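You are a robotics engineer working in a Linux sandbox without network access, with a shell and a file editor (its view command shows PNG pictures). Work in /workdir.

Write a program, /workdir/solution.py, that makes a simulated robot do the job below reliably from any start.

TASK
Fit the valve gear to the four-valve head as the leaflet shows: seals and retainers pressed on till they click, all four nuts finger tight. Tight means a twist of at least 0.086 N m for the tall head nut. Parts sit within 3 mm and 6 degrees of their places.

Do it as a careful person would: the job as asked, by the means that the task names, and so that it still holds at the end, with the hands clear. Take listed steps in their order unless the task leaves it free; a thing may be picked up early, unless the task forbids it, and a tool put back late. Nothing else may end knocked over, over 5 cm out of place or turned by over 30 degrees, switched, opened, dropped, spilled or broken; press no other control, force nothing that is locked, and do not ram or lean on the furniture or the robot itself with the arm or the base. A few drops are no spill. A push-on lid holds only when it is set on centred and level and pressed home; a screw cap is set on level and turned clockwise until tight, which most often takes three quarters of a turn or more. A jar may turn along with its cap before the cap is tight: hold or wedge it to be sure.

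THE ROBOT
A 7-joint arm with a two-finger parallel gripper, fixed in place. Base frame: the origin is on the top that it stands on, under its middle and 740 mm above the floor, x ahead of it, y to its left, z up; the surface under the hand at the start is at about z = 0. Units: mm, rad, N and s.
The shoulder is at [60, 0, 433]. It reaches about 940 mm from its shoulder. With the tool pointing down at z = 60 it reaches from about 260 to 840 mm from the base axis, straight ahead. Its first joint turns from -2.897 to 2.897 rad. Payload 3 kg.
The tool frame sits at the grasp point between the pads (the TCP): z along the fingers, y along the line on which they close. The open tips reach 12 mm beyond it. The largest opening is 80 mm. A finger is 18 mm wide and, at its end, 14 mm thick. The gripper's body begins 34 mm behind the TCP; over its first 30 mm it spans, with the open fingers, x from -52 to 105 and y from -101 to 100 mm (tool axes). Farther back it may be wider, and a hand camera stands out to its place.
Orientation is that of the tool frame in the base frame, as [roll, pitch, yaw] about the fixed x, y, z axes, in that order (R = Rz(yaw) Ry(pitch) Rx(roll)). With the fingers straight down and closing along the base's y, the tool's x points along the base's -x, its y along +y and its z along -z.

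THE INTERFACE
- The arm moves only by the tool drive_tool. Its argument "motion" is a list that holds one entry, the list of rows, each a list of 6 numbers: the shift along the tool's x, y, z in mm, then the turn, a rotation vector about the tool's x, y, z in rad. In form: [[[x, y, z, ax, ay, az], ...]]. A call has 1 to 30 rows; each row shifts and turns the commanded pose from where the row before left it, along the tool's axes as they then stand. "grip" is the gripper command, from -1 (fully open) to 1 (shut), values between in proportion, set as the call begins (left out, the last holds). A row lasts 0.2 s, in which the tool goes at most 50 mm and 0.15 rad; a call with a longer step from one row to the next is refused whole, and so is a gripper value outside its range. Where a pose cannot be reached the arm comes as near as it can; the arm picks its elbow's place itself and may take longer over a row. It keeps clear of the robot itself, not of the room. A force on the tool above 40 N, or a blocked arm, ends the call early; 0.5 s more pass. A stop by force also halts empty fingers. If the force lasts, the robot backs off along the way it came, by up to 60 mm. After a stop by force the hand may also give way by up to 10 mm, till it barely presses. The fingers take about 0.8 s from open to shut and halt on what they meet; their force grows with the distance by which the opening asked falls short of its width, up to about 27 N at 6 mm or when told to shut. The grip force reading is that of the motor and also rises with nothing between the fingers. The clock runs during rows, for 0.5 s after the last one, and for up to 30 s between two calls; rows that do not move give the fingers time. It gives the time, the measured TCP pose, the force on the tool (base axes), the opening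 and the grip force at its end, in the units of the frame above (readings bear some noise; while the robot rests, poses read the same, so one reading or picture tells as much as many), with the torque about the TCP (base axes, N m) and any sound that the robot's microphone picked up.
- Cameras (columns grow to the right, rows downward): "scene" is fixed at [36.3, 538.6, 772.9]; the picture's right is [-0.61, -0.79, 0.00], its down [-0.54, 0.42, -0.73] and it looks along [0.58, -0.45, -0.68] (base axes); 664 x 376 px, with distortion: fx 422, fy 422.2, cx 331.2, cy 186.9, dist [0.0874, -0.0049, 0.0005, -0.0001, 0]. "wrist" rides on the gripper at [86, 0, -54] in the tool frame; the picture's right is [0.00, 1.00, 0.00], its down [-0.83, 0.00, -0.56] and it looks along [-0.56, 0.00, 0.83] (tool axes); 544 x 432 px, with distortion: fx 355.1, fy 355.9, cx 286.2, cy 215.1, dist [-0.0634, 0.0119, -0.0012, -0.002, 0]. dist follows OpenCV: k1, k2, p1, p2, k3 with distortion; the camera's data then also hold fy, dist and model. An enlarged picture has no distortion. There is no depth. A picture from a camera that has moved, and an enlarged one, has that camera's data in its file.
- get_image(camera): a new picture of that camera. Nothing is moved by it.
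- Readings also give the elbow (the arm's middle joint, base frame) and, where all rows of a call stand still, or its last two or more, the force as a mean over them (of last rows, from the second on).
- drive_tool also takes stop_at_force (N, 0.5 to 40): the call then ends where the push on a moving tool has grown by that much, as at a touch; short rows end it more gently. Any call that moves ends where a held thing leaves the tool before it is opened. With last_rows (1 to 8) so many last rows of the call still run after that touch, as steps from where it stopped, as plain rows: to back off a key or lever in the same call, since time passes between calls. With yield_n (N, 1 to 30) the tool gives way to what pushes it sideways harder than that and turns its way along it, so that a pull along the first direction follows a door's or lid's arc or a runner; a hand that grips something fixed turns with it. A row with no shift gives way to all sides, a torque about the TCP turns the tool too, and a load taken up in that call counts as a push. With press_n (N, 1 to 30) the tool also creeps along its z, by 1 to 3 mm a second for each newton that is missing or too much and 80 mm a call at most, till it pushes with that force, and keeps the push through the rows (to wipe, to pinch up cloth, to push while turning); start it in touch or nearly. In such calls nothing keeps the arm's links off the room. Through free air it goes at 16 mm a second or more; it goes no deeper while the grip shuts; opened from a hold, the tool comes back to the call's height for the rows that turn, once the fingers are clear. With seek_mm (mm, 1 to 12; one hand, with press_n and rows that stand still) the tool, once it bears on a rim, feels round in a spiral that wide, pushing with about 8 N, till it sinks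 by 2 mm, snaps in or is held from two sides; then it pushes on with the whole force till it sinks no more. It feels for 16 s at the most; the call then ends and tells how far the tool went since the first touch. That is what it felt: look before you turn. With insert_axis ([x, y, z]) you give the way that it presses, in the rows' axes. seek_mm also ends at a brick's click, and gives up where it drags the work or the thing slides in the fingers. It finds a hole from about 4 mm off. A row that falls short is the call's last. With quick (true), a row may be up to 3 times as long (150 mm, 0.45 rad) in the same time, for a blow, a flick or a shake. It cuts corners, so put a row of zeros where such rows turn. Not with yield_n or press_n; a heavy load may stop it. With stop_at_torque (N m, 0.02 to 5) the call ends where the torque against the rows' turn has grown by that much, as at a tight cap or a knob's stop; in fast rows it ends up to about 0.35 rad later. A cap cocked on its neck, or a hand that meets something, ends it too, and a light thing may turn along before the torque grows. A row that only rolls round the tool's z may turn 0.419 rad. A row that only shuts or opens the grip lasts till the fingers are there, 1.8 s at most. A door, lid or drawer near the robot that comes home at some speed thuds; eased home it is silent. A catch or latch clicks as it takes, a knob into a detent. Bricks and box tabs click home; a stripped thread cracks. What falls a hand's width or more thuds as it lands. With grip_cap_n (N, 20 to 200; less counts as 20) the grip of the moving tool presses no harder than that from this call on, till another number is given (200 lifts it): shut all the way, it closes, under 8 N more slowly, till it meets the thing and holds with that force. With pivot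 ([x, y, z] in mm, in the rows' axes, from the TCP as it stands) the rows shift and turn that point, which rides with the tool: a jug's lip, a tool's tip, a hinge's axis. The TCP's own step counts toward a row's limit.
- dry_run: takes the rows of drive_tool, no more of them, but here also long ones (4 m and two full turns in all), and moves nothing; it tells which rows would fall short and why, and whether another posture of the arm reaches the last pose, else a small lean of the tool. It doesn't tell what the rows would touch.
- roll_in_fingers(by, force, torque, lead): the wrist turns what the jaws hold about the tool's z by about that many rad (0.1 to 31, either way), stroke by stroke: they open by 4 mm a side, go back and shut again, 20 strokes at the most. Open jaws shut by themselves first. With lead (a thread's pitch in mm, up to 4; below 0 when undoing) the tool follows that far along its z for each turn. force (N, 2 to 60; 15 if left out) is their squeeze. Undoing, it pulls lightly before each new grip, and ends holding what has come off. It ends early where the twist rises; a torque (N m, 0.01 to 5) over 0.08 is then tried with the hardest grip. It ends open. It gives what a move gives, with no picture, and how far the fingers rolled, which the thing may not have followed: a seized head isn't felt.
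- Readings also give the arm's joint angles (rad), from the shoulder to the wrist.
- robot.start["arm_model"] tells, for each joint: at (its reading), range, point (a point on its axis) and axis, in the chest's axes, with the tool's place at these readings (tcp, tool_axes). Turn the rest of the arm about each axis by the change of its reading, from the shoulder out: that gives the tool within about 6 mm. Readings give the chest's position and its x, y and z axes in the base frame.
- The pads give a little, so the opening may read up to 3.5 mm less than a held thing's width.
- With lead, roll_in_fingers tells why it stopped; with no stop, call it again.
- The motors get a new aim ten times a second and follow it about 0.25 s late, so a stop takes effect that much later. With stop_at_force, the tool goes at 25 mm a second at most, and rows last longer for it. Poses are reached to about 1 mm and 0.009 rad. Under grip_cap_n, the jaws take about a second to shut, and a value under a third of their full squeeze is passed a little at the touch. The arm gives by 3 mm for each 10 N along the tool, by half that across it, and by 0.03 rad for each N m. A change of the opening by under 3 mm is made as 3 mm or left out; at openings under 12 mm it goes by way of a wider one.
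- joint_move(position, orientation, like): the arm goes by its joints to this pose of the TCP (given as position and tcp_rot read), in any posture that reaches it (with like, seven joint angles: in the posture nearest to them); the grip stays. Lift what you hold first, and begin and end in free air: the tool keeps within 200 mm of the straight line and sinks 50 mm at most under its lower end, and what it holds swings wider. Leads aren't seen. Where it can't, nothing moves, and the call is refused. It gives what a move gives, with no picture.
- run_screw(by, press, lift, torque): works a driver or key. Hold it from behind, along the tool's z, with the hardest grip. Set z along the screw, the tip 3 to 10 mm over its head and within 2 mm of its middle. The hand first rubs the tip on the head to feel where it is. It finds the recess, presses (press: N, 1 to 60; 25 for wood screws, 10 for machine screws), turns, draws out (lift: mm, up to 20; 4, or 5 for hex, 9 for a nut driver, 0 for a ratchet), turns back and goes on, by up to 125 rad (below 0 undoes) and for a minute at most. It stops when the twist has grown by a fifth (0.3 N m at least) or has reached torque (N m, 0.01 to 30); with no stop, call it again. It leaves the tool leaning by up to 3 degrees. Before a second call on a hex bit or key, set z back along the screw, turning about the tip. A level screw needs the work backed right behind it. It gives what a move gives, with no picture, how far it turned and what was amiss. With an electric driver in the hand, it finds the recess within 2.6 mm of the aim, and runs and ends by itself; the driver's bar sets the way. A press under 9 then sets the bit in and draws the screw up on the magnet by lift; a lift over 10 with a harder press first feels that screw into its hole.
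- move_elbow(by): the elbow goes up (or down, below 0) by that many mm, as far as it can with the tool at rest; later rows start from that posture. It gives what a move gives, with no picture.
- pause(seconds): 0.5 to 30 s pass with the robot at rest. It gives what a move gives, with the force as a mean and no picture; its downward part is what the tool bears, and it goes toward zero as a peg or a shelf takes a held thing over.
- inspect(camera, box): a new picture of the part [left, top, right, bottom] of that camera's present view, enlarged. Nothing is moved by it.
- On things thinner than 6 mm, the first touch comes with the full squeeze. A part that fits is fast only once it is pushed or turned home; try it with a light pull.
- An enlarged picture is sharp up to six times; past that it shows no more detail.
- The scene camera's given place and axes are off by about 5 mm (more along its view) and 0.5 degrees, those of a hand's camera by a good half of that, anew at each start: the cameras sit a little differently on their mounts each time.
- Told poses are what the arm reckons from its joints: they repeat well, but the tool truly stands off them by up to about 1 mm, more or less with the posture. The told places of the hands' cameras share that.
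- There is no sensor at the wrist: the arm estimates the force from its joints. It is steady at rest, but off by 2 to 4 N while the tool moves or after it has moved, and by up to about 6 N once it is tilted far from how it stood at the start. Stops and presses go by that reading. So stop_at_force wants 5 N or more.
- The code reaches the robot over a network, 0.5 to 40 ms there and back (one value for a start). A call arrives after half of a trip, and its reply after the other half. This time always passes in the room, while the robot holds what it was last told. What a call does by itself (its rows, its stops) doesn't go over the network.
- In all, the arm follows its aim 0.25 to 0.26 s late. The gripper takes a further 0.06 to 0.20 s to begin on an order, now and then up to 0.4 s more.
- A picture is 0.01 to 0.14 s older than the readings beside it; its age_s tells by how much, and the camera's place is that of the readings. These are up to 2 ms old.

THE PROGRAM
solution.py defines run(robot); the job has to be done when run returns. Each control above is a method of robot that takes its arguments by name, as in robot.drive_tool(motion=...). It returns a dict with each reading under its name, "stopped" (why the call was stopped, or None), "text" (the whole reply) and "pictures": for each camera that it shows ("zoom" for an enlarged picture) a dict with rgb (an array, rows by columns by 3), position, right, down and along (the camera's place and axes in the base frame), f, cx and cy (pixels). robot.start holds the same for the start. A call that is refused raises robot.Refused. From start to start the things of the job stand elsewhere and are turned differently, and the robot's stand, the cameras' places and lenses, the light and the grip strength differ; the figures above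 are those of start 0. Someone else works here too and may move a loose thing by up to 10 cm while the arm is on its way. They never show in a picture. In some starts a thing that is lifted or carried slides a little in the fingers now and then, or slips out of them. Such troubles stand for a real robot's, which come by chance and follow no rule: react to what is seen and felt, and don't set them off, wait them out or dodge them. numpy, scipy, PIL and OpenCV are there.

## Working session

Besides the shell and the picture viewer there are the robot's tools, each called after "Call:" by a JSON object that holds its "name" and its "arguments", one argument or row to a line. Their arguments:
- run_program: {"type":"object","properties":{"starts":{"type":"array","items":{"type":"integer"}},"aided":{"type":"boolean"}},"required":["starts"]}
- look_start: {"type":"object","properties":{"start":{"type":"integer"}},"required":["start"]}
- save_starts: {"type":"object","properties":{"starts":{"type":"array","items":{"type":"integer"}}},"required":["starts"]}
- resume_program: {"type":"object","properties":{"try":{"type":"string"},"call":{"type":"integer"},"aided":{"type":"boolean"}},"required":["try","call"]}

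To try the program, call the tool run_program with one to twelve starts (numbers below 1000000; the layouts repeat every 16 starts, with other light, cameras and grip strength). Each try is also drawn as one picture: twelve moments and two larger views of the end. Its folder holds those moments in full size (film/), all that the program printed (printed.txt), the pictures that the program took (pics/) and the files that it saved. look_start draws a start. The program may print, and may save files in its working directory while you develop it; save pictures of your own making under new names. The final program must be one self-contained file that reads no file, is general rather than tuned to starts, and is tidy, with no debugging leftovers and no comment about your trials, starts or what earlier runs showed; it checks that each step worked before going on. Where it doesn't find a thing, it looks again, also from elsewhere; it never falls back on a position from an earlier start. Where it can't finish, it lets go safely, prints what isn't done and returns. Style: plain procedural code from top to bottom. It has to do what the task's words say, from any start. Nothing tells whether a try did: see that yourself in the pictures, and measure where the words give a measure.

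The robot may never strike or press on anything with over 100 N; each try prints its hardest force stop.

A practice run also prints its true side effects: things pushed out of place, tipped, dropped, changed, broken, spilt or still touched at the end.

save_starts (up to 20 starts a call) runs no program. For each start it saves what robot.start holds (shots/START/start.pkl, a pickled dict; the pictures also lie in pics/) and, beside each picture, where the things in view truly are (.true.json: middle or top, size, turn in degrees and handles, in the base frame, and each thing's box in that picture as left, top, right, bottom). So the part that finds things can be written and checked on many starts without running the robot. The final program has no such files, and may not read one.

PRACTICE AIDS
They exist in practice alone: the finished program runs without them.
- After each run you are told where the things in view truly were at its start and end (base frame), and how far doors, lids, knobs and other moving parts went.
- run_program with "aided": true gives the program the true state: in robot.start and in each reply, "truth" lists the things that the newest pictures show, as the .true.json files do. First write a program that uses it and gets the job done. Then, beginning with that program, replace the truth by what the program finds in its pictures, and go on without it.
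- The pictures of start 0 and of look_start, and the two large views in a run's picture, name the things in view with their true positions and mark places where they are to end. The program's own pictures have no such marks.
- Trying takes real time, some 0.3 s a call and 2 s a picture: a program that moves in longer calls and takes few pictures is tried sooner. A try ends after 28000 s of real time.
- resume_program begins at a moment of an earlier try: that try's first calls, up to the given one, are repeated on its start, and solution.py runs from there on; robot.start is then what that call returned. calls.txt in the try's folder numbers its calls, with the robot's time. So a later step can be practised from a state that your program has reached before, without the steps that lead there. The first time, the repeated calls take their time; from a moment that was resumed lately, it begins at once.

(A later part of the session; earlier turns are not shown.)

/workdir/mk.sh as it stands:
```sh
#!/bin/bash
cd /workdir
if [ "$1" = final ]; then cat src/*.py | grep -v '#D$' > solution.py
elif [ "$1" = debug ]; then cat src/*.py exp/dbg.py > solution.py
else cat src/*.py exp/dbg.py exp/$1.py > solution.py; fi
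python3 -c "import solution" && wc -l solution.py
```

Call:
{"name": "run_program", "arguments": {
  "starts": [72,88,24,40]
}}

```text
start 72: the program ran to its end; ended at 141 s after 79 calls; force stops 1, the hardest at 40 N; side effects: none; picture: runs/051_start72/film.png
truly, at the start (base frame, mm): valve spring middle [556.0, 438.0, 11.0], turned -2.0 degrees; valve spring middle [647.0, 245.0, 29.0], turned 139.0 degrees; valve spring middle [612.0, 116.0, 17.0], turned -91.0 degrees; valve spring middle [612.0, 314.0, 29.0], turned 0.0 degrees; camshaft middle [340.0, 230.0, 35.0], turned 180.0 degrees; hollow dowel middle [381.0, 381.0, 20.0], turned 69.0 degrees; hollow dowel middle [544.0, 368.0, 20.0], turned -164.0 degrees; rocker carrier middle [225.0, 210.0, 32.0], turned -180.0 degrees; stem seal middle [428.0, 405.0, 18.0], turned -155.0 degrees; spring retainer middle [353.0, 418.0, 11.0], turned 4.0 degrees; stem seal middle [736.0, 265.0, 18.0], turned -36.0 degrees; spring retainer middle [781.0, 424.0, 6.0], turned -40.0 degrees; stem seal middle [815.0, 199.0, 18.0], turned -69.0 degrees; spring retainer middle [815.0, 329.0, 18.0], turned -95.0 degrees; stem seal middle [702.0, 391.0, 18.0], turned -153.0 degrees; spring retainer middle [686.0, 303.0, 18.0], turned 29.0 degrees
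truly, at the end (base frame, mm): valve spring middle [556.0, 438.0, 11.0], turned -2.0 degrees; valve spring middle [647.0, 245.0, 29.0], turned 139.0 degrees; valve spring middle [612.0, 116.0, 17.0], turned -91.0 degrees; valve spring middle [612.0, 314.0, 29.0], turned 0.0 degrees; camshaft middle [340.0, 230.0, 35.0], turned 180.0 degrees; hollow dowel middle [381.0, 381.0, 20.0], turned 69.0 degrees; hollow dowel middle [544.0, 368.0, 20.0], turned -164.0 degrees; stem seal middle [428.0, 405.0, 18.0], turned -155.0 degrees; spring retainer middle [353.0, 418.0, 11.0], turned 4.0 degrees; stem seal middle [736.0, 265.0, 18.0], turned -36.0 degrees; spring retainer middle [654.0, 174.0, 18.0], turned -23.0 degrees; stem seal middle [815.0, 199.0, 18.0], turned -69.0 degrees; spring retainer middle [815.0, 329.0, 18.0], turned -95.0 degrees; stem seal middle [702.0, 391.0, 18.0], turned -153.0 degrees; spring retainer middle [686.0, 303.0, 18.0], turned 29.0 degrees; tall head nut middle [151.0, 389.0, 19.0], turned -138.0 degrees
drag True
taken [654.22 173.08  18.  ]

start 88: the program ran to its end; ended at 118 s after 80 calls; force stops 0; side effects: none; picture: runs/051_start88/film.png
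truly, at the start (base frame, mm): valve spring middle [556.0, 438.0, 11.0], turned -2.0 degrees; valve spring middle [647.0, 245.0, 29.0], turned 139.0 degrees; valve spring middle [612.0, 116.0, 17.0], turned -91.0 degrees; valve spring middle [612.0, 314.0, 29.0], turned 0.0 degrees; camshaft middle [340.0, 230.0, 35.0], turned 180.0 degrees; hollow dowel middle [381.0, 381.0, 20.0], turned 69.0 degrees; hollow dowel middle [544.0, 368.0, 20.0], turned -164.0 degrees; rocker carrier middle [225.0, 210.0, 32.0], turned -180.0 degrees; stem seal middle [428.0, 405.0, 18.0], turned -155.0 degrees; spring retainer middle [353.0, 418.0, 11.0], turned 4.0 degrees; stem seal middle [736.0, 265.0, 18.0], turned -36.0 degrees; spring retainer middle [781.0, 424.0, 6.0], turned -40.0 degrees; stem seal middle [815.0, 199.0, 18.0], turned -69.0 degrees; spring retainer middle [815.0, 329.0, 18.0], turned -95.0 degrees; stem seal middle [702.0, 391.0, 18.0], turned -153.0 degrees; spring retainer middle [686.0, 303.0, 18.0], turned 29.0 degrees
truly, at the end (base frame, mm): valve spring middle [556.0, 438.0, 11.0], turned -2.0 degrees; valve spring middle [647.0, 245.0, 29.0], turned 139.0 degrees; valve spring middle [612.0, 116.0, 17.0], turned -91.0 degrees; valve spring middle [612.0, 314.0, 29.0], turned 0.0 degrees; camshaft middle [340.0, 230.0, 35.0], turned 180.0 degrees; hollow dowel middle [381.0, 381.0, 20.0], turned 69.0 degrees; hollow dowel middle [544.0, 368.0, 20.0], turned -164.0 degrees; rocker carrier middle [225.0, 210.0, 32.0], turned -180.0 degrees; stem seal middle [428.0, 405.0, 18.0], turned -155.0 degrees; spring retainer middle [353.0, 418.0, 11.0], turned 4.0 degrees; stem seal middle [736.0, 265.0, 18.0], turned -36.0 degrees; spring retainer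 middle [656.0, 174.0, 18.0], turned -8.0 degrees; stem seal middle [815.0, 199.0, 18.0], turned -69.0 degrees; spring retainer middle [815.0, 329.0, 18.0], turned -95.0 degrees; stem seal middle [702.0, 391.0, 18.0], turned -153.0 degrees; spring retainer middle [686.0, 303.0, 18.0], turned 29.0 degrees
drag True
taken [655.92 172.85  18.  ]

start 24: the program ran to its end; ended at 109 s after 74 calls; force stops 0; side effects: none; picture: runs/051_start24/film.png
truly, at the start (base frame, mm): valve spring middle [556.0, 438.0, 11.0], turned -2.0 degrees; valve spring middle [647.0, 245.0, 29.0], turned 139.0 degrees; valve spring middle [612.0, 116.0, 17.0], turned -91.0 degrees; valve spring middle [612.0, 314.0, 29.0], turned 0.0 degrees; camshaft middle [340.0, 230.0, 35.0], turned 180.0 degrees; hollow dowel middle [381.0, 381.0, 20.0], turned 69.0 degrees; hollow dowel middle [544.0, 368.0, 20.0], turned -164.0 degrees; rocker carrier middle [225.0, 210.0, 32.0], turned -180.0 degrees; stem seal middle [428.0, 405.0, 18.0], turned -155.0 degrees; spring retainer middle [353.0, 418.0, 11.0], turned 4.0 degrees; stem seal middle [736.0, 265.0, 18.0], turned -36.0 degrees; spring retainer middle [781.0, 424.0, 6.0], turned -40.0 degrees; stem seal middle [815.0, 199.0, 18.0], turned -69.0 degrees; spring retainer middle [815.0, 329.0, 18.0], turned -95.0 degrees; stem seal middle [702.0, 391.0, 18.0], turned -153.0 degrees; spring retainer middle [686.0, 303.0, 18.0], turned 29.0 degrees
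truly, at the end (base frame, mm): valve spring middle [556.0, 438.0, 11.0], turned -2.0 degrees; valve spring middle [647.0, 245.0, 29.0], turned 139.0 degrees; valve spring middle [612.0, 116.0, 17.0], turned -91.0 degrees; valve spring middle [612.0, 314.0, 29.0], turned 0.0 degrees; camshaft middle [340.0, 230.0, 35.0], turned 180.0 degrees; hollow dowel middle [381.0, 381.0, 20.0], turned 69.0 degrees; hollow dowel middle [544.0, 368.0, 20.0], turned -164.0 degrees; rocker carrier middle [225.0, 210.0, 32.0], turned -180.0 degrees; stem seal middle [428.0, 405.0, 18.0], turned -155.0 degrees; spring retainer middle [353.0, 418.0, 11.0], turned 4.0 degrees; stem seal middle [736.0, 265.0, 18.0], turned -36.0 degrees; spring retainer middle [655.0, 174.0, 18.0], turned -6.0 degrees; stem seal middle [815.0, 199.0, 18.0], turned -69.0 degrees; spring retainer middle [815.0, 329.0, 18.0], turned -95.0 degrees; stem seal middle [702.0, 391.0, 18.0], turned -153.0 degrees; spring retainer middle [686.0, 303.0, 18.0], turned 29.0 degrees
drag True
taken [654.56 175.72  18.  ]

start 40: the program ran to its end; ended at 111 s after 75 calls; force stops 0; side effects: none; picture: runs/051_start40/film.png
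truly, at the start (base frame, mm): valve spring middle [556.0, 438.0, 11.0], turned -2.0 degrees; valve spring middle [647.0, 245.0, 29.0], turned 139.0 degrees; valve spring middle [612.0, 116.0, 17.0], turned -91.0 degrees; valve spring middle [612.0, 314.0, 29.0], turned 0.0 degrees; camshaft middle [340.0, 230.0, 35.0], turned 180.0 degrees; hollow dowel middle [381.0, 381.0, 20.0], turned 69.0 degrees; hollow dowel middle [544.0, 368.0, 20.0], turned -164.0 degrees; rocker carrier middle [225.0, 210.0, 32.0], turned -180.0 degrees; stem seal middle [428.0, 405.0, 18.0], turned -155.0 degrees; spring retainer middle [353.0, 418.0, 11.0], turned 4.0 degrees; stem seal middle [736.0, 265.0, 18.0], turned -36.0 degrees; spring retainer middle [781.0, 424.0, 6.0], turned -40.0 degrees; stem seal middle [815.0, 199.0, 18.0], turned -69.0 degrees; spring retainer middle [815.0, 329.0, 18.0], turned -95.0 degrees; stem seal middle [702.0, 391.0, 18.0], turned -153.0 degrees; spring retainer middle [686.0, 303.0, 18.0], turned 29.0 degrees
truly, at the end (base frame, mm): valve spring middle [556.0, 438.0, 11.0], turned -2.0 degrees; valve spring middle [647.0, 245.0, 29.0], turned 139.0 degrees; valve spring middle [612.0, 116.0, 17.0], turned -91.0 degrees; valve spring middle [612.0, 314.0, 29.0], turned 0.0 degrees; camshaft middle [340.0, 230.0, 35.0], turned 180.0 degrees; hollow dowel middle [381.0, 381.0, 20.0], turned 69.0 degrees; hollow dowel middle [544.0, 368.0, 20.0], turned -164.0 degrees; rocker carrier middle [225.0, 210.0, 32.0], turned -180.0 degrees; stem seal middle [428.0, 405.0, 18.0], turned -155.0 degrees; spring retainer middle [353.0, 418.0, 11.0], turned 4.0 degrees; stem seal middle [736.0, 265.0, 18.0], turned -36.0 degrees; spring retainer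 middle [655.0, 174.0, 18.0], turned -9.0 degrees; stem seal middle [815.0, 199.0, 18.0], turned -69.0 degrees; spring retainer middle [815.0, 329.0, 18.0], turned -95.0 degrees; stem seal middle [702.0, 391.0, 18.0], turned -153.0 degrees; spring retainer middle [686.0, 303.0, 18.0], turned 29.0 degrees
drag True
taken [655.03 173.    18.  ]
```

```bash
cd /workdir; for s in 72 88 24 40; do echo == $s; sed -n '/FAR/,$p' runs/051_start$s/log.txt | grep -E "drag|on top|LEANT|examine|limit|plan" | cut -c1-130 ; done; rm -rf src_051; cp -r src src_051; ./mk.sh final; awk 'length>130' solution.py; grep -n '#' solution.py | grep -v '^[0-9]*:# ---' | cut -c1-200 | sed 's/^\([0-9]*\):.*#/\1 #/' ; python3 -m pyflakes solution.py 2>&1 | head; grep -nE "open\(|pickle|log\(|save\(|dump\(|brief\(" solution.py | head
```

```text
== 72
  71.8   examine retainer 79 0.86 [780.45 423.42   6.  ] [ 0.33  0.38 -0.  ] 0
  71.8   drag 4.9 9 [-59.09  10.42   0.  ] [ 0.37  0.37 -0.85] [-293.91 -166.74   27.74  150.22   62.2   -42.36] [12.  0. 12.  1.]
  92.5     on top [ 0.56  0.08 -1.1 ] 5.8
  98.8     dragged [-236.95 -173.65    3.78] 9.9
 107.8   examine retainer 79 0.83 [725.03 433.43   6.  ] [-17.52   3.23   0.  ] 0
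 107.8   plan 4.99 width 22.0 tool z [ 0.1   0.33 -0.94] G [ 3.57 -0.    7.83] set -20
 130.8     ! p [654.2 174.   26.8] F [-0.3  0.   0.6] gap 19.5 STOP stopped in row 14: the force on the tool passed its limit at 4
 140.6   examine retainer 80 0.85 [654.22 173.08  18.  ] [-0.01 -0.49 -0.1 ] 0
== 88
  52.7   examine retainer 84 0.88 [781.36 422.32   6.  ] [-1.21 -0.02  0.  ] 0
  52.7   drag 5.1 9 [-59.09  10.42   0.  ] [ 0.37  0.37 -0.85] [-292.37 -167.67   26.99  150.3    62.26  -42.3 ] [12.  0. 12.  1.]
  73.2     on top [ 0.73 -0.31 -1.7 ] 5.1
  79.4     dragged [-234.25 -173.65    3.03] 9.4
  86.4   examine retainer 59 0.73 [725.84 431.4    6.  ] [-16.83   2.79  -0.  ] 0
  86.4   plan 4.97 width 22.0 tool z [ 0.1   0.33 -0.94] G [ 3.57 -0.    7.83] set -20
 117.8   examine retainer 76 0.83 [655.92 172.85  18.  ] [-0.36  0.29  0.2 ] 0
== 24
  37.6   examine retainer 74 0.79 [781.25 425.42   6.  ] [-0.5 -0.7  0. ] 0
  37.6   drag 5.3 9 [-59.09  10.42   0.  ] [ 0.37  0.37 -0.85] [-294.35 -166.46   27.19  150.25   62.22  -42.31] [12. -0. 12.  1.]
  56.8     on top [ 0.55  0.68 -0.  ] 3.2
  63.1     dragged [-236.1  -175.54    4.45] 9.8
  72.4   examine retainer 72 0.77 [725.96 435.82   6.  ] [-16.48   2.16   0.  ] 0
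  72.4   plan 4.99 width 22.0 tool z [ 0.13  0.32 -0.94] G [ 3.57 -0.    7.83] set -20
 108.9   examine retainer 74 0.81 [654.56 175.72  18.  ] [-0.28 -0.92  0.3 ] 0
== 40
  40.8   examine retainer 66 0.76 [782.   423.19   6.  ] [-0.2  -1.12  0.  ] 0
  40.8   drag 5.2 9 [-59.09  10.42   0.  ] [ 0.37  0.37 -0.85] [-294.33 -166.18   27.56  150.23   62.21  -42.38] [12.  0. 12.  1.]
  59.3     on top [ 1.3   0.72 -0.7 ] 3.0
  65.6     dragged [-235.62 -173.39    4.17] 8.1
  73.7   examine retainer 63 0.74 [724.51 433.42   6.  ] [-18.36   3.22  -0.  ] 0
  73.7   plan 5.03 width 22.0 tool z [ 0.09  0.33 -0.94] G [ 3.57 -0.    7.83] set -20
 111.1   examine retainer 75 0.82 [655.03 173.    18.  ] [-0.42 -1.37 -0.1 ] 0
1971 solution.py
159 # over the table
160 # in the head's frame
763 # a wrist that is straight and rolled may flip over
799 # the top of a part that has been moved
843 # half height, radius
845 # share of edges
846 # by how much a share has to pass SURE for no second look to be needed
993 # it lies on the bearings, the valves or the studs
1123 # it may have fallen on the head
1145 # keep off its side till it is found
1156 # For fitting: the height of the finger tips over the part's origin, the width there, and the headings in the part's frame.
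1157 # The camshaft is held between its gear and the flange next to it, so that the fingers stay clear of the valves.
1206 # inside the pads' outline
1234 # a slanted hand may set it rolling
1279 # where the hand would lean too far, it goes in upright and the lobes are turned up afterwards
1500 # the outstretched arm gives more
1541 # so that it would roll along the board, not off it
1590 # The heights over its seat of a part just before it meets the head, and of the part where the fingers let go of it.
1593 # For a push with the finger tips: their gap, the height of the part's top over its origin, and how far the arm may give.
1595 # openings that fit in the head
1598 # the tool's height in the head's frame while it turns a nut
1599 # the twist asked of a nut in N m, at first and at the least
1672 # the hand leans outwards, as its inner finger would brush the camshaft and turn it
1762 # the hardest grip went over the nut's corners
python3.13: No module named pyflakes
380:        image = cv2.GaussianBlur(np.log(image + 25), (0, 0), 0.7)
618:    return np.log(rgb.astype(np.float32) + 8), seen.reshape(P.shape[:2]) & rgb.any(2)
882:    L = np.log(rgb.astype(np.float32) + 8)
883:    d = L - np.log(cv2.medianBlur(rgb, 2 * int((14 + 1.5 * size) * scale) + 1).astype(np.float32) + 8)
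930:        L = np.log(cv2.GaussianBlur(pic['rgb'].astype(np.float32), (0, 0), 0.15 * scale) + 8) - S['wood']
```

```bash
cd /workdir; sed -n '/^def reach_to/,/^def closeup/p;/^def in_head/,/^def free_place/p' solution.py; sed -n '/^def fit_part/,/^def assemble/p' solution.py
```

```text
def reach_to(T):
    return np.linalg.norm(T[:3, 3] - S['arm']['point'][1])


def remote(thing):
    """Whether a small part had better be drawn nearer than risk a poor grip, which may squeeze it out of reach."""
    return thing['kind'] in SMALL and thing['tries'] < 3 and reach_to(thing['T']) > 915


def plan(thing, seat):
    """How to take a part: straight to its seat if it can be, else to a free place where it will stand better."""
    kind, T = thing['kind'], thing['T']
    if kind in ('spring', 'dowel') and T[2, 2] < 0:
        T = thing['T'] = T @ spin('x', np.pi)
    way = dict(price=np.inf)
    if seat is not None:
        grips, price = fitting_grips(kind), 0.0
        if kind == 'camshaft':
            price = np.array([approach(kind, seat, inverse(H))[0] + min(5 + 5 * H[2, 2], 1) for H, _, _ in grips])
        price = rate(thing, grips, price)
        H, width, _ = grips[price.argmin()]
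        way = dict(price=price.min(), H=H, width=width, direct=True, tilt=0.0)
    for source, worth_trying in ((turning_grips, 4), (freeing_grips, 11 if kind in SMALL and not remote(thing) else np.inf)):
        if way['price'] > worth_trying:
            grips = source(kind, T)
            left, tilts = outcomes(kind, grips)
            price = rate(thing, grips, left)
            H, width, _ = grips[price.argmin()]
            if price.min() < way['price']:
                way = dict(price=price.min(), H=H, width=width, direct=False, tilt=tilts[price.argmin()])
    return way if np.isfinite(way['price']) else None


def closeup(thing, radius):
def in_head(thing):
    return ground(thing['T'][:3, 3]) > PLATE_TOP


def inward(thing):
    """The track from between the valves to the head's middle, or else a free one towards the robot. None if there is none."""
    T, corners = thing['T'], corners_of(thing['kind'], thing['T']) + (0, 0, 2.5)
    if in_head(thing):
        x, y, _ = apply(inverse(S['head']), T[:3, 3])
        track = [S['head'] @ shift(-x * min(k, 1), -y * max(k - 1, 0)) @ inverse(S['head']) for k in np.linspace(0, 2, 9)]
        return track if abs(x) < 36 and abs(y) < 38 and np.hypot(x, y) > 3 else None
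    chart = relief(obstacles(thing), T[:3, 3], 260, 1, 6, 1)
    tracks = [np.array([pose(k * d) for k in np.linspace(0, 60, 9)]) for d in level(circle(1, n=36), 0)]
    free = [t for t in tracks if headroom(chart, t[3:], corners).min() > 0 and reach_to(t[-1] @ T) < reach_to(T) - 15]
    return min(free, key=lambda track: reach_to(track[-1] @ T), default=None)


def drag(thing):
    """Draw a part that is hemmed in or far off to a better place, with the shut fingers pressed on top of it."""
    corners, hand, track = corners_of(thing['kind'], thing['T']), hand_points(0, 2.5), inward(thing)
    if track is None:
        return False
    top = corners[corners[:, 2] > corners[:, 2].max() - 1].mean(0)
    offsets = np.array([(a, b, 0) for a in (-8, -4, 0, 4, 8) for b in range(-12, 13, 4)])
    turns = [facing(top, h, tilt) @ spin('x', lean) @ shift(corner, 0, -12)
             for h in bearing(S['head']) + np.radians(range(0, 360, 15)) for lean in (-0.15, 0, 0.15)
             for tilt, corner in ((-0.55, -12), (-0.3, 0), (0, 0), (0.3, 0), (0.55, 12))]
    tools = np.array([R @ pose(offset) for R in turns for offset in offsets])
    price = (reachable(turns)[1][:, None] + np.hypot(offsets[:, 0] / 3, offsets[:, 1] / 8)).ravel()
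    price += tried(thing, tools) + 10 * (1 + tools[:, 2, 2]) + 100 * tools[:, 2, 1] ** 2
    tight, roomy = (relief(obstacles(thing), top, 260, 1, margin, 0.5) for margin in (0.7, 2.5))
    clear = (headroom(tight, tools, hand) > 0) & (headroom(tight, track[1] @ tools, hand) > 0) & np.isfinite(price)
    if not clear.any():
        return False
    tools, price = tools[clear], price[clear]
    count = np.cumprod([headroom(tight, U @ tools, hand) > 0 for U in track], 0).sum(0)
    best = np.argmin(price - count + 2 * (headroom(roomy, tools, hand) < 0))
    tool, (press, limit) = tools[best], (1.5, 12) if in_head(thing) else (5, 20)  # the outstretched arm gives more
    thing['failed'].append(tool)
    if travel(shift(z=15) @ tool, 1) and settle(shift(z=6) @ tool, step=3, stop_at_force=8):
        drive(shift(z=-3) @ tool, step=1, stop_at_force=6)
        start = shift(z=S['tool'][2, 3] - tool[2, 3] - press) @ tool
        drive(start)
        drive(*[U @ start for U in track[:count[best]]], step=3, stop_at_force=limit)
        thing['T'] = pose((S['tool'] - tool)[:3, 3] * (0.7, 0.7, 0)) @ thing['T']
    rise(S['aim'][2, 3] + 35, 5)
    return True


def free_place(held):
def fit_part(kind, seat):
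    """Fetch a part of this kind, stand it the right way up if need be, and fit it. False if the seat stays vacant."""
    thing = None
    for _ in range(25):
        if kind in S['lost'] and not S['jammed']:
            fallen_in(kind, S['lost'][kind])
        if S['jammed'] or not vacant(seat):
            break
        while S['lost']:
            seek(*S['lost'].popitem())
        if not loose(kind):
            seek(kind)
        if not loose(kind):
            break
        thing = thing or min(loose(kind), key=rank)
        if take(thing, seat):
            if S['held']['direct']:
                insert(seat)
            thing = set_down() if S['held'] else None
            continue
        thing['tries'] += 1
        if len(thing['failed']) > 4:
            refute(thing)
        elif in_head(thing) and (thing['blocked'] or len(thing['failed']) > 1):
            if kind in SMALL and (drag(thing) or shove(thing)):
                thing['failed'] = thing['failed'][-2:]
        elif thing['blocked'] and remote(thing):
            drag(thing)
        elif thing['blocked'] and all(other['blocked'] for other in loose(kind)):
            make_room(thing)
        elif len(thing['failed']) == 2:
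            for other in neighbours(thing):
                examine(other)
        thing = None
    return not vacant(seat)


def assemble():
```

```bash
cd /workdir; cp solution.py final_052.py
```

```text
(no output)
```

Call:
{"name": "run_program", "arguments": {
  "starts": [120,96,99,100,102,105,109,110,111,113,114,117]
}}

```text
start 120: the program ran to its end; ended at 891 s after 815 calls; force stops 0; side effects: vg spring2 on the floor; picture: runs/052_start120/film.png
truly, at the start (base frame, mm): valve spring middle [556.0, 438.0, 11.0], turned -2.0 degrees; valve spring middle [647.0, 245.0, 29.0], turned 139.0 degrees; valve spring middle [612.0, 116.0, 17.0], turned -91.0 degrees; valve spring middle [612.0, 314.0, 29.0], turned 0.0 degrees; camshaft middle [340.0, 230.0, 35.0], turned 180.0 degrees; hollow dowel middle [381.0, 381.0, 20.0], turned 69.0 degrees; hollow dowel middle [544.0, 368.0, 20.0], turned -164.0 degrees; rocker carrier middle [225.0, 210.0, 32.0], turned -180.0 degrees; stem seal middle [428.0, 405.0, 18.0], turned -155.0 degrees; spring retainer middle [353.0, 418.0, 11.0], turned 4.0 degrees; stem seal middle [736.0, 265.0, 18.0], turned -36.0 degrees; spring retainer middle [781.0, 424.0, 6.0], turned -40.0 degrees; stem seal middle [815.0, 199.0, 18.0], turned -69.0 degrees; spring retainer middle [815.0, 329.0, 18.0], turned -95.0 degrees; stem seal middle [702.0, 391.0, 18.0], turned -153.0 degrees; spring retainer middle [686.0, 303.0, 18.0], turned 29.0 degrees
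truly, at the end (base frame, mm): valve spring middle [524.0, 246.0, 84.0], turned 115.0 degrees; valve spring middle [652.0, 671.0, -728.0], turned -141.0 degrees; hollow dowel middle [544.0, 368.0, 20.0], turned -164.0 degrees; rocker carrier middle [225.0, 210.0, 32.0], turned -180.0 degrees; spring retainer middle [781.0, 424.0, 6.0], turned -40.0 degrees; spring retainer middle [815.0, 329.0, 18.0], turned -95.0 degrees; spring retainer middle [686.0, 303.0, 18.0], turned 29.0 degrees; tall head nut middle [382.0, 155.0, 19.0], turned -55.0 degrees; tall head nut middle [498.0, 157.0, 19.0], turned 128.0 degrees; four-valve head middle [490.0, 260.0, 67.0], turned 180.0 degrees; valve gear parts board middle [490.0, 270.0, 13.0], turned -180.0 degrees
Stopped because a spring was not found. Not fitted: 1 x spring, 4 x retainer, 1 x camshaft, 2 x dowel, 1 x carrier, 4 x nut

start 96: the program ran to its end; ended at 2498 s after 1476 calls; force stops 0; side effects: none; picture: runs/052_start96/film.png
truly, at the start (base frame, mm): valve spring middle [702.0, 180.0, 17.0], turned -33.0 degrees; valve spring middle [625.0, -116.0, 29.0], turned -119.0 degrees; valve spring middle [875.0, -5.0, 29.0], turned 36.0 degrees; valve spring middle [555.0, 153.0, 29.0], turned -93.0 degrees; camshaft middle [404.0, 48.0, 32.0], turned 172.0 degrees; hollow dowel middle [240.0, 52.0, 20.0], turned -64.0 degrees; hollow dowel middle [471.0, 123.0, 20.0], turned 87.0 degrees; rocker carrier middle [275.0, -40.0, 32.0], turned 180.0 degrees; stem seal middle [436.0, 132.0, 18.0], turned -91.0 degrees; spring retainer middle [783.0, -74.0, 18.0], turned 55.0 degrees; stem seal middle [567.0, -108.0, 18.0], turned 160.0 degrees; spring retainer middle [737.0,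 -110.0, 18.0], turned 154.0 degrees; stem seal middle [877.0, -96.0, 18.0], turned -39.0 degrees; spring retainer middle [507.0, -115.0, 18.0], turned 158.0 degrees; stem seal middle [832.0, -115.0, 18.0], turned -5.0 degrees; spring retainer middle [796.0, 48.0, 18.0], turned -61.0 degrees
truly, at the end (base frame, mm): valve spring middle [574.0, 24.0, 84.0], turned 139.0 degrees; valve spring middle [509.0, 25.0, 84.0], turned -108.0 degrees; valve spring middle [574.0, -5.0, 84.0], turned -74.0 degrees; valve spring middle [508.0, -5.0, 84.0], turned -20.0 degrees; camshaft middle [542.0, 14.0, 90.0], turned 180.0 degrees; rocker carrier middle [542.0, 10.0, 110.0], turned 0.0 degrees; spring retainer middle [574.0, 25.0, 104.0], turned 160.0 degrees; spring retainer middle [574.0, -5.0, 104.0], turned -47.0 degrees; spring retainer middle [508.0, -5.0, 104.0], turned -22.0 degrees; spring retainer middle [508.0, 25.0, 104.0], turned -91.0 degrees; tall head nut middle [518.0, -34.0, 121.0], turned 133.0 degrees; tall head nut middle [518.0, 54.0, 121.0], turned -142.0 degrees; tall head nut middle [564.0, 54.0, 121.0], turned 73.0 degrees; tall head nut middle [564.0, -34.0, 121.0], turned -23.0 degrees; four-valve head middle [541.0, 10.0, 67.0], turned 180.0 degrees; valve gear parts board middle [541.0, 20.0, 13.0], turned -180.0 degrees
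The valve gear is fitted and all four nuts are tight.

start 99: the program ran to its end; ended at 2228 s after 1326 calls; force stops 1, the hardest at 40 N; side effects: none; picture: runs/052_start99/film.png
truly, at the start (base frame, mm): valve spring middle [598.0, 362.0, 29.0], turned -84.0 degrees; valve spring middle [557.0, 384.0, 29.0], turned 94.0 degrees; valve spring middle [687.0, 113.0, 17.0], turned 77.0 degrees; valve spring middle [477.0, 137.0, 29.0], turned 4.0 degrees; camshaft middle [290.0, 230.0, 35.0], turned 180.0 degrees; hollow dowel middle [354.0, 370.0, 20.0], turned 155.0 degrees; hollow dowel middle [170.0, 114.0, 8.0], turned 171.0 degrees; rocker carrier middle [175.0, 210.0, 32.0], turned 180.0 degrees; stem seal middle [604.0, 117.0, 6.0], turned 43.0 degrees; spring retainer middle [767.0, 327.0, 18.0], turned 139.0 degrees; stem seal middle [418.0, 385.0, 18.0], turned 105.0 degrees; spring retainer middle [421.0, 142.0, 18.0], turned 76.0 degrees; stem seal middle [736.0, 408.0, 18.0], turned 126.0 degrees; spring retainer middle [761.0, 168.0, 18.0], turned -10.0 degrees; stem seal middle [565.0, 323.0, 18.0], turned 166.0 degrees; spring retainer middle [564.0, 152.0, 18.0], turned 12.0 degrees
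truly, at the end (base frame, mm): valve spring middle [473.0, 274.0, 84.0], turned -165.0 degrees; valve spring middle [473.0, 245.0, 84.0], turned 28.0 degrees; valve spring middle [407.0, 244.0, 84.0], turned 123.0 degrees; camshaft middle [440.0, 264.0, 90.0], turned 180.0 degrees; rocker carrier middle [440.0, 259.0, 110.0], turned 180.0 degrees; spring retainer middle [473.0, 274.0, 104.0], turned 112.0 degrees; spring retainer middle [407.0, 274.0, 104.0], turned 85.0 degrees; spring retainer middle [473.0, 244.0, 104.0], turned -85.0 degrees; spring retainer middle [407.0, 244.0, 104.0], turned -23.0 degrees; tall head nut middle [463.0, 303.0, 121.0], turned -111.0 degrees; tall head nut middle [463.0, 215.0, 121.0], turned 95.0 degrees; tall head nut middle [417.0, 215.0, 121.0], turned 71.0 degrees; tall head nut middle [417.0, 303.0, 121.0], turned -25.0 degrees; four-valve head middle [440.0, 259.0, 67.0], turned 180.0 degrees; valve gear parts board middle [440.0, 270.0, 13.0], turned 180.0 degrees; valve gear leaflet middle [408.0, -55.0, 133.0], turned 176.0 degrees
The valve gear is fitted and all four nuts are tight.

start 100: the program ran to its end; ended at 2222 s after 1313 calls; force stops 0; side effects: none; picture: runs/052_start100/film.png
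truly, at the start (base frame, mm): valve spring middle [274.0, -571.0, 29.0], turned 0.0 degrees; valve spring middle [133.0, -749.0, 29.0], turned -51.0 degrees; valve spring middle [395.0, -412.0, 29.0], turned -37.0 degrees; valve spring middle [402.0, -642.0, 29.0], turned -114.0 degrees; camshaft middle [79.0, -293.0, 16.0], turned 2.0 degrees; hollow dowel middle [139.0, -407.0, 20.0], turned -107.0 degrees; hollow dowel middle [348.0, -108.0, 20.0], turned -152.0 degrees; rocker carrier middle [210.0, -175.0, 32.0], turned 90.0 degrees; stem seal middle [222.0, -734.0, 18.0], turned 89.0 degrees; spring retainer middle [433.0, -572.0, 6.0], turned -81.0 degrees; stem seal middle [110.0, -586.0, 6.0], turned -81.0 degrees; spring retainer middle [388.0, -522.0, 18.0], turned -165.0 degrees; stem seal middle [402.0, -748.0, 18.0], turned -136.0 degrees; spring retainer middle [168.0, -668.0, 18.0], turned -19.0 degrees; stem seal middle [365.0, -656.0, 18.0], turned -86.0 degrees; spring retainer middle [150.0, -559.0, 18.0], turned -75.0 degrees
truly, at the end (base frame, mm): valve spring middle [245.0, -408.0, 84.0], turned -108.0 degrees; valve spring middle [276.0, -474.0, 84.0], turned -112.0 degrees; valve spring middle [245.0, -475.0, 84.0], turned 39.0 degrees; camshaft middle [265.0, -441.0, 90.0], turned 90.0 degrees; rocker carrier middle [261.0, -441.0, 110.0], turned 90.0 degrees; spring retainer middle [245.0, -474.0, 104.0], turned 65.0 degrees; spring retainer middle [276.0, -408.0, 104.0], turned 71.0 degrees; spring retainer middle [275.0, -474.0, 104.0], turned 156.0 degrees; spring retainer middle [246.0, -408.0, 104.0], turned 87.0 degrees; tall head nut middle [305.0, -418.0, 121.0], turned 67.0 degrees; tall head nut middle [216.0, -464.0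, 121.0], turned 6.0 degrees; tall head nut middle [217.0, -418.0, 121.0], turned -77.0 degrees; tall head nut middle [304.0, -464.0, 121.0], turned -77.0 degrees; four-valve head middle [260.0, -441.0, 67.0], turned 90.0 degrees; valve gear parts board middle [270.0, -441.0, 13.0], turned 90.0 degrees; valve gear leaflet middle [-30.0, -477.0, 133.0], turned 89.0 degrees
The valve gear is fitted and all four nuts are tight.

start 102: the program ran to its end; ended at 2216 s after 1318 calls; force stops 0; side effects: none; picture: runs/052_start102/film.png
truly, at the start (base frame, mm): valve spring middle [560.0, 4.0, 29.0], turned 57.0 degrees; valve spring middle [523.0, -279.0, 29.0], turned 17.0 degrees; valve spring middle [660.0, -448.0, 29.0], turned -64.0 degrees; valve spring middle [725.0, -240.0, 29.0], turned -58.0 degrees; camshaft middle [269.0, 167.0, 22.0], turned 40.0 degrees; hollow dowel middle [468.0, 47.0, 20.0], turned 82.0 degrees; hollow dowel middle [368.0, 235.0, 8.0], turned -93.0 degrees; rocker carrier middle [245.0, -39.0, 27.0], turned -37.0 degrees; stem seal middle [639.0, -295.0, 18.0], turned 31.0 degrees; spring retainer middle [545.0, 51.0, 8.0], turned -50.0 degrees; stem seal middle [510.0, -319.0, 18.0], turned -3.0 degrees; spring retainer middle [558.0, -364.0, 18.0], turned 113.0 degrees; stem seal middle [618.0, -10.0, 6.0], turned 6.0 degrees; spring retainer middle [641.0, -198.0, 18.0], turned 174.0 degrees; stem seal middle [476.0, -258.0, 18.0], turned -180.0 degrees; spring retainer middle [607.0, -396.0, 18.0], turned 79.0 degrees
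truly, at the end (base frame, mm): valve spring middle [461.0, -115.0, 84.0], turned 114.0 degrees; valve spring middle [507.0, -162.0, 84.0], turned 101.0 degrees; valve spring middle [529.0, -141.0, 84.0], turned 89.0 degrees; camshaft middle [498.0, -125.0, 90.0], turned 135.0 degrees; rocker carrier middle [495.0, -128.0, 110.0], turned 135.0 degrees; spring retainer middle [507.0, -162.0, 104.0], turned 113.0 degrees; spring retainer middle [529.0, -141.0, 104.0], turned -81.0 degrees; spring retainer middle [461.0, -115.0, 104.0], turned -67.0 degrees; spring retainer middle [482.0, -94.0, 104.0], turned -111.0 degrees; tall head nut middle [510.0, -80.0, 121.0], turned 51.0 degrees; tall head nut middle [480.0, -175.0, 121.0], turned -128.0 degrees; tall head nut middle [542.0, -113.0, 121.0], turned 147.0 degrees; tall head nut middle [447.0, -142.0, 121.0], turned 148.0 degrees; four-valve head middle [495.0, -128.0, 67.0], turned 135.0 degrees; valve gear parts board middle [502.0, -120.0, 13.0], turned 135.0 degrees; valve gear leaflet middle [349.0, -417.0, 133.0], turned 142.0 degrees
The valve gear is fitted and all four nuts are tight.

start 105: the program ran to its end; ended at 2297 s after 1314 calls; force stops 1, the hardest at 40 N; side effects: none; picture: runs/052_start105/film.png
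truly, at the start (base frame, mm): valve spring middle [535.0, -368.0, 17.0], turned 159.0 degrees; valve spring middle [591.0, -69.0, 29.0], turned 173.0 degrees; valve spring middle [793.0, -165.0, 11.0], turned -45.0 degrees; valve spring middle [754.0, -351.0, 29.0], turned 137.0 degrees; camshaft middle [296.0, 179.0, 22.0], turned 33.0 degrees; hollow dowel middle [385.0, -197.0, 20.0], turned 125.0 degrees; hollow dowel middle [510.0, 91.0, 6.0], turned -45.0 degrees; rocker carrier middle [260.0, -40.0, 32.0], turned 12.0 degrees; stem seal middle [471.0, 102.0, 18.0], turned -21.0 degrees; spring retainer middle [344.0, -181.0, 6.0], turned 132.0 degrees; stem seal middle [823.0, -280.0, 18.0], turned -78.0 degrees; stem seal middle [797.0, -302.0, 18.0], turned 129.0 degrees; spring retainer middle [675.0, -107.0, 18.0], turned 173.0 degrees; stem seal middle [599.0, -21.0, 18.0], turned 47.0 degrees; spring retainer middle [620.0, -470.0, 6.0], turned -73.0 degrees; tall head nut middle [561.0, -31.0, 19.0], turned 154.0 degrees
truly, at the end (base frame, mm): valve spring middle [482.0, -93.0, 84.0], turned -27.0 degrees; valve spring middle [461.0, -114.0, 84.0], turned 40.0 degrees; valve spring middle [507.0, -161.0, 84.0], turned 120.0 degrees; valve spring middle [528.0, -140.0, 84.0], turned -90.0 degrees; camshaft middle [497.0, -124.0, 90.0], turned 135.0 degrees; rocker carrier middle [494.0, -127.0, 110.0], turned -45.0 degrees; spring retainer middle [460.0, -114.0, 104.0], turned -67.0 degrees; stem seal middle [528.0, -140.0, 83.0], turned 158.0 degrees; spring retainer middle [481.0, -93.0, 104.0], turned 128.0 degrees; spring retainer middle [507.0, -161.0, 104.0], turned 54.0 degrees; spring retainer middle [528.0, -140.0, 104.0], turned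 112.0 degrees; tall head nut middle [542.0, -112.0, 121.0], turned 87.0 degrees; tall head nut middle [509.0, -80.0, 121.0], turned -129.0 degrees; tall head nut middle [479.0, -174.0, 121.0], turned 172.0 degrees; tall head nut middle [447.0, -142.0, 121.0], turned 147.0 degrees; four-valve head middle [494.0, -127.0, 67.0], turned 135.0 degrees
The valve gear is fitted and all four nuts are tight.

start 109: the program ran to its end; ended at 2391 s after 1373 calls; force stops 0; side effects: none; picture: runs/052_start109/film.png
truly, at the start (base frame, mm): valve spring middle [427.0, 64.0, 17.0], turned -105.0 degrees; valve spring middle [759.0, 133.0, 29.0], turned 53.0 degrees; valve spring middle [489.0, 85.0, 29.0], turned -170.0 degrees; valve spring middle [533.0, 82.0, 29.0], turned 74.0 degrees; camshaft middle [460.0, 333.0, 28.0], turned 107.0 degrees; hollow dowel middle [273.0, 71.0, 8.0], turned -72.0 degrees; hollow dowel middle [380.0, 108.0, 20.0], turned -150.0 degrees; rocker carrier middle [122.0, 311.0, 28.0], turned 5.0 degrees; stem seal middle [711.0, 229.0, 18.0], turned 27.0 degrees; spring retainer middle [820.0, 282.0, 18.0], turned -102.0 degrees; stem seal middle [550.0, 310.0, 18.0], turned 170.0 degrees; spring retainer middle [573.0, 386.0, 6.0], turned -70.0 degrees; stem seal middle [612.0, 345.0, 18.0], turned 70.0 degrees; spring retainer middle [775.0, 377.0, 6.0], turned 43.0 degrees; stem seal middle [632.0, 87.0, 18.0], turned 105.0 degrees; spring retainer middle [810.0, 102.0, 18.0], turned -115.0 degrees
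truly, at the end (base frame, mm): valve spring middle [525.0, 196.0, 84.0], turned -177.0 degrees; valve spring middle [459.0, 196.0, 84.0], turned -130.0 degrees; valve spring middle [525.0, 226.0, 84.0], turned 8.0 degrees; camshaft middle [492.0, 215.0, 90.0], turned 180.0 degrees; rocker carrier middle [492.0, 211.0, 110.0], turned 180.0 degrees; spring retainer middle [525.0, 196.0, 104.0], turned 69.0 degrees; spring retainer middle [459.0, 196.0, 104.0], turned -157.0 degrees; spring retainer middle [459.0, 226.0, 104.0], turned -23.0 degrees; spring retainer middle [525.0, 226.0, 104.0], turned -67.0 degrees; tall head nut middle [469.0, 167.0, 121.0], turned -168.0 degrees; tall head nut middle [515.0, 255.0, 121.0], turned -167.0 degrees; tall head nut middle [469.0, 255.0, 121.0], turned -24.0 degrees; tall head nut middle [515.0, 167.0, 121.0], turned 37.0 degrees; four-valve head middle [492.0, 211.0, 67.0], turned 180.0 degrees; valve gear parts board middle [492.0, 220.0, 13.0], turned 180.0 degrees; valve gear leaflet middle [574.0, -83.0, 133.0], turned 177.0 degrees
The valve gear is fitted and all four nuts are tight.

start 110: the program ran to its end; ended at 2354 s after 1405 calls; force stops 0; side effects: none; picture: runs/052_start110/film.png
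truly, at the start (base frame, mm): valve spring middle [586.0, 117.0, 29.0], turned -180.0 degrees; valve spring middle [612.0, 202.0, 29.0], turned 86.0 degrees; valve spring middle [550.0, 358.0, 29.0], turned -142.0 degrees; valve spring middle [771.0, 284.0, 29.0], turned 155.0 degrees; camshaft middle [290.0, 180.0, 35.0], turned 180.0 degrees; hollow dowel middle [485.0, 353.0, 20.0], turned -154.0 degrees; hollow dowel middle [285.0, 355.0, 20.0], turned 63.0 degrees; rocker carrier middle [209.0, 109.0, 27.0], turned -174.0 degrees; stem seal middle [759.0, 81.0, 18.0], turned -157.0 degrees; spring retainer middle [703.0, 282.0, 18.0], turned -43.0 degrees; stem seal middle [371.0, 65.0, 6.0], turned 48.0 degrees; spring retainer middle [753.0, 354.0, 18.0], turned 144.0 degrees; stem seal middle [798.0, 129.0, 6.0], turned -90.0 degrees; spring retainer middle [767.0, 191.0, 18.0], turned 11.0 degrees; stem seal middle [714.0, 110.0, 18.0], turned 67.0 degrees; spring retainer middle [722.0, 67.0, 6.0], turned -81.0 degrees
truly, at the end (base frame, mm): valve spring middle [474.0, 195.0, 84.0], turned 161.0 degrees; valve spring middle [408.0, 195.0, 84.0], turned 66.0 degrees; valve spring middle [474.0, 224.0, 84.0], turned 89.0 degrees; camshaft middle [441.0, 214.0, 90.0], turned 180.0 degrees; rocker carrier middle [441.0, 210.0, 110.0], turned 180.0 degrees; spring retainer middle [408.0, 195.0, 104.0], turned -36.0 degrees; spring retainer middle [474.0, 225.0, 104.0], turned 93.0 degrees; spring retainer middle [408.0, 225.0, 104.0], turned 25.0 degrees; spring retainer middle [474.0, 195.0, 104.0], turned -70.0 degrees; tall head nut middle [464.0, 254.0, 121.0], turned 132.0 degrees; tall head nut middle [418.0, 166.0, 121.0], turned -169.0 degrees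; tall head nut middle [418.0, 254.0, 121.0], turned -24.0 degrees; tall head nut middle [464.0, 166.0, 121.0], turned -144.0 degrees; four-valve head middle [441.0, 210.0, 67.0], turned 180.0 degrees; valve gear parts board middle [441.0, 220.0, 13.0], turned 180.0 degrees; valve gear leaflet middle [473.0, -78.0, 133.0], turned 177.0 degrees
The valve gear is fitted and all four nuts are tight.

start 111: the program ran to its end; ended at 2375 s after 1463 calls; force stops 0; side effects: none; picture: runs/052_start111/film.png
truly, at the start (base frame, mm): valve spring middle [430.0, 150.0, 29.0], turned 58.0 degrees; valve spring middle [588.0, 381.0, 29.0], turned -133.0 degrees; valve spring middle [498.0, 91.0, 11.0], turned 0.0 degrees; valve spring middle [549.0, 103.0, 11.0], turned -179.0 degrees; camshaft middle [325.0, 157.0, 28.0], turned 167.0 degrees; hollow dowel middle [298.0, 282.0, 20.0], turned 26.0 degrees; hollow dowel middle [144.0, 396.0, 20.0], turned -143.0 degrees; rocker carrier middle [225.0, 210.0, 32.0], turned -180.0 degrees; stem seal middle [838.0, 324.0, 18.0], turned -177.0 degrees; spring retainer middle [607.0, 144.0, 18.0], turned -92.0 degrees; stem seal middle [661.0, 318.0, 18.0], turned 48.0 degrees; spring retainer middle [760.0, 428.0, 6.0], turned 46.0 degrees; stem seal middle [860.0, 169.0, 6.0], turned -69.0 degrees; spring retainer middle [620.0, 299.0, 18.0], turned 128.0 degrees; stem seal middle [470.0, 398.0, 18.0], turned -126.0 degrees; spring retainer middle [664.0, 396.0, 18.0], turned 36.0 degrees
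truly, at the end (base frame, mm): valve spring middle [458.0, 246.0, 84.0], turned -63.0 degrees; valve spring middle [524.0, 275.0, 84.0], turned -34.0 degrees; valve spring middle [524.0, 245.0, 84.0], turned -146.0 degrees; camshaft middle [491.0, 264.0, 90.0], turned 180.0 degrees; rocker carrier middle [491.0, 260.0, 110.0], turned 180.0 degrees; spring retainer middle [458.0, 245.0, 104.0], turned 6.0 degrees; spring retainer middle [524.0, 275.0, 104.0], turned 168.0 degrees; spring retainer middle [458.0, 275.0, 104.0], turned -112.0 degrees; spring retainer middle [524.0, 245.0, 104.0], turned 92.0 degrees; tall head nut middle [468.0, 304.0, 121.0], turned -25.0 degrees; tall head nut middle [513.0, 216.0, 121.0], turned -24.0 degrees; tall head nut middle [514.0, 304.0, 121.0], turned 11.0 degrees; tall head nut middle [467.0, 216.0, 121.0], turned -109.0 degrees; four-valve head middle [491.0, 260.0, 67.0], turned 180.0 degrees; valve gear parts board middle [490.0, 270.0, 13.0], turned -180.0 degrees; valve gear leaflet middle [423.0, -55.0, 133.0], turned 173.0 degrees
The valve gear is fitted and all four nuts are tight.

start 113: the program ran to its end; ended at 2205 s after 1332 calls; force stops 0; side effects: none; picture: runs/052_start113/film.png
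truly, at the start (base frame, mm): valve spring middle [676.0, 264.0, 29.0], turned 11.0 degrees; valve spring middle [686.0, 215.0, 29.0], turned -140.0 degrees; valve spring middle [562.0, 414.0, 29.0], turned -115.0 degrees; valve spring middle [450.0, 165.0, 17.0], turned 74.0 degrees; camshaft middle [264.0, 467.0, 22.0], turned 84.0 degrees; hollow dowel middle [115.0, 431.0, 20.0], turned 116.0 degrees; hollow dowel middle [79.0, 361.0, 8.0], turned -177.0 degrees; rocker carrier middle [175.0, 260.0, 32.0], turned -180.0 degrees; stem seal middle [771.0, 439.0, 18.0], turned -99.0 degrees; spring retainer middle [305.0, 338.0, 18.0], turned 17.0 degrees; stem seal middle [551.0, 290.0, 18.0], turned -119.0 degrees; spring retainer middle [570.0, 164.0, 6.0], turned 73.0 degrees; stem seal middle [807.0, 179.0, 6.0], turned 53.0 degrees; spring retainer middle [588.0, 245.0, 18.0], turned 107.0 degrees; stem seal middle [633.0, 167.0, 6.0], turned -38.0 degrees; spring retainer middle [740.0, 370.0, 18.0], turned -101.0 degrees
truly, at the end (base frame, mm): valve spring middle [473.0, 294.0, 84.0], turned -99.0 degrees; valve spring middle [473.0, 325.0, 84.0], turned 132.0 degrees; valve spring middle [407.0, 295.0, 84.0], turned 104.0 degrees; camshaft middle [440.0, 314.0, 90.0], turned 180.0 degrees; rocker carrier middle [440.0, 309.0, 110.0], turned 0.0 degrees; spring retainer middle [473.0, 294.0, 104.0], turned 58.0 degrees; spring retainer middle [407.0, 324.0, 104.0], turned -172.0 degrees; spring retainer middle [407.0, 294.0, 104.0], turned 178.0 degrees; spring retainer middle [473.0, 324.0, 104.0], turned 23.0 degrees; tall head nut middle [463.0, 353.0, 121.0], turned 132.0 degrees; tall head nut middle [463.0, 265.0, 121.0], turned -24.0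 degrees; tall head nut middle [417.0, 353.0, 121.0], turned 36.0 degrees; tall head nut middle [417.0, 265.0, 121.0], turned -168.0 degrees; four-valve head middle [440.0, 309.0, 67.0], turned 180.0 degrees; valve gear parts board middle [440.0, 320.0, 13.0], turned -180.0 degrees; valve gear leaflet middle [401.0, -10.0, 133.0], turned -168.0 degrees
The valve gear is fitted and all four nuts are tight.

start 114: the program ran to its end; ended at 2644 s after 1530 calls; force stops 0; side effects: none; picture: runs/052_start114/film.png
truly, at the start (base frame, mm): valve spring middle [730.0, 159.0, 29.0], turned 120.0 degrees; valve spring middle [874.0, 117.0, 29.0], turned -115.0 degrees; valve spring middle [811.0, 372.0, 17.0], turned -117.0 degrees; valve spring middle [678.0, 240.0, 29.0], turned -96.0 degrees; camshaft middle [357.0, 140.0, 28.0], turned -1.0 degrees; hollow dowel middle [259.0, 218.0, 20.0], turned -63.0 degrees; hollow dowel middle [417.0, 342.0, 20.0], turned -123.0 degrees; rocker carrier middle [186.0, 333.0, 27.0], turned 26.0 degrees; stem seal middle [711.0, 378.0, 6.0], turned 45.0 degrees; spring retainer middle [726.0, 116.0, 18.0], turned -87.0 degrees; stem seal middle [668.0, 369.0, 6.0], turned -173.0 degrees; spring retainer middle [776.0, 61.0, 6.0], turned 121.0 degrees; stem seal middle [484.0, 374.0, 6.0], turned 53.0 degrees; spring retainer middle [724.0, 72.0, 10.0], turned 54.0 degrees; stem seal middle [608.0, 345.0, 18.0], turned 34.0 degrees; spring retainer middle [825.0, 169.0, 18.0], turned 27.0 degrees
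truly, at the end (base frame, mm): valve spring middle [510.0, 196.0, 84.0], turned -122.0 degrees; valve spring middle [575.0, 195.0, 84.0], turned 84.0 degrees; valve spring middle [576.0, 226.0, 84.0], turned 31.0 degrees; camshaft middle [543.0, 215.0, 90.0], turned 180.0 degrees; rocker carrier middle [543.0, 211.0, 110.0], turned 180.0 degrees; spring retainer middle [509.0, 196.0, 104.0], turned 65.0 degrees; spring retainer middle [575.0, 195.0, 104.0], turned -70.0 degrees; spring retainer middle [575.0, 225.0, 104.0], turned 23.0 degrees; spring retainer middle [509.0, 226.0, 104.0], turned 158.0 degrees; tall head nut middle [565.0, 254.0, 121.0], turned 72.0 degrees; tall head nut middle [565.0, 166.0, 121.0], turned 155.0 degrees; tall head nut middle [519.0, 167.0, 121.0], turned 72.0 degrees; tall head nut middle [519.0, 255.0, 121.0], turned 156.0 degrees; four-valve head middle [542.0, 211.0, 67.0], turned 180.0 degrees; valve gear parts board middle [542.0, 220.0, 13.0], turned -180.0 degrees; valve gear leaflet middle [640.0, -97.0, 133.0], turned -178.0 degrees
The valve gear is fitted and all four nuts are tight.

start 117: the program ran to its end; ended at 2322 s after 1376 calls; force stops 1, the hardest at 40 N; side effects: none; picture: runs/052_start117/film.png
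truly, at the start (base frame, mm): valve spring middle [665.0, 387.0, 12.0], turned -1.0 degrees; valve spring middle [755.0, 277.0, 29.0], turned -96.0 degrees; valve spring middle [767.0, 47.0, 12.0], turned -180.0 degrees; valve spring middle [650.0, 186.0, 29.0], turned 97.0 degrees; camshaft middle [121.0, 342.0, 22.0], turned 89.0 degrees; hollow dowel middle [371.0, 154.0, 20.0], turned -102.0 degrees; hollow dowel middle [363.0, 70.0, 8.0], turned -30.0 degrees; rocker carrier middle [254.0, 154.0, 32.0], turned 6.0 degrees; stem seal middle [672.0, 70.0, 6.0], turned 55.0 degrees; spring retainer middle [804.0, 316.0, 18.0], turned 116.0 degrees; stem seal middle [809.0, 225.0, 18.0], turned 131.0 degrees; spring retainer middle [820.0, 62.0, 6.0], turned 177.0 degrees; stem seal middle [694.0, 131.0, 18.0], turned -105.0 degrees; spring retainer middle [515.0, 317.0, 18.0], turned -164.0 degrees; stem seal middle [854.0, 235.0, 6.0], turned 52.0 degrees; spring retainer middle [771.0, 134.0, 18.0], turned -67.0 degrees
truly, at the end (base frame, mm): valve spring middle [525.0, 196.0, 84.0], turned 153.0 degrees; valve spring middle [525.0, 226.0, 84.0], turned -124.0 degrees; valve spring middle [459.0, 196.0, 84.0], turned 158.0 degrees; camshaft middle [492.0, 216.0, 90.0], turned -180.0 degrees; rocker carrier middle [492.0, 211.0, 110.0], turned -180.0 degrees; spring retainer middle [458.0, 226.0, 104.0], turned -90.0 degrees; spring retainer middle [524.0, 196.0, 104.0], turned 171.0 degrees; spring retainer middle [458.0, 196.0, 104.0], turned -54.0 degrees; spring retainer middle [524.0, 226.0, 104.0], turned -158.0 degrees; tall head nut middle [468.0, 255.0, 121.0], turned -23.0 degrees; tall head nut middle [468.0, 167.0, 121.0], turned 73.0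 degrees; tall head nut middle [514.0, 255.0, 121.0], turned -47.0 degrees; tall head nut middle [514.0, 167.0, 121.0], turned 97.0 degrees; four-valve head middle [491.0, 211.0, 67.0], turned -180.0 degrees; valve gear parts board middle [491.0, 221.0, 13.0], turned -180.0 degrees; valve gear leaflet middle [592.0, -100.0, 133.0], turned 175.0 degrees
The valve gear is fitted and all four nuts are tight.
```

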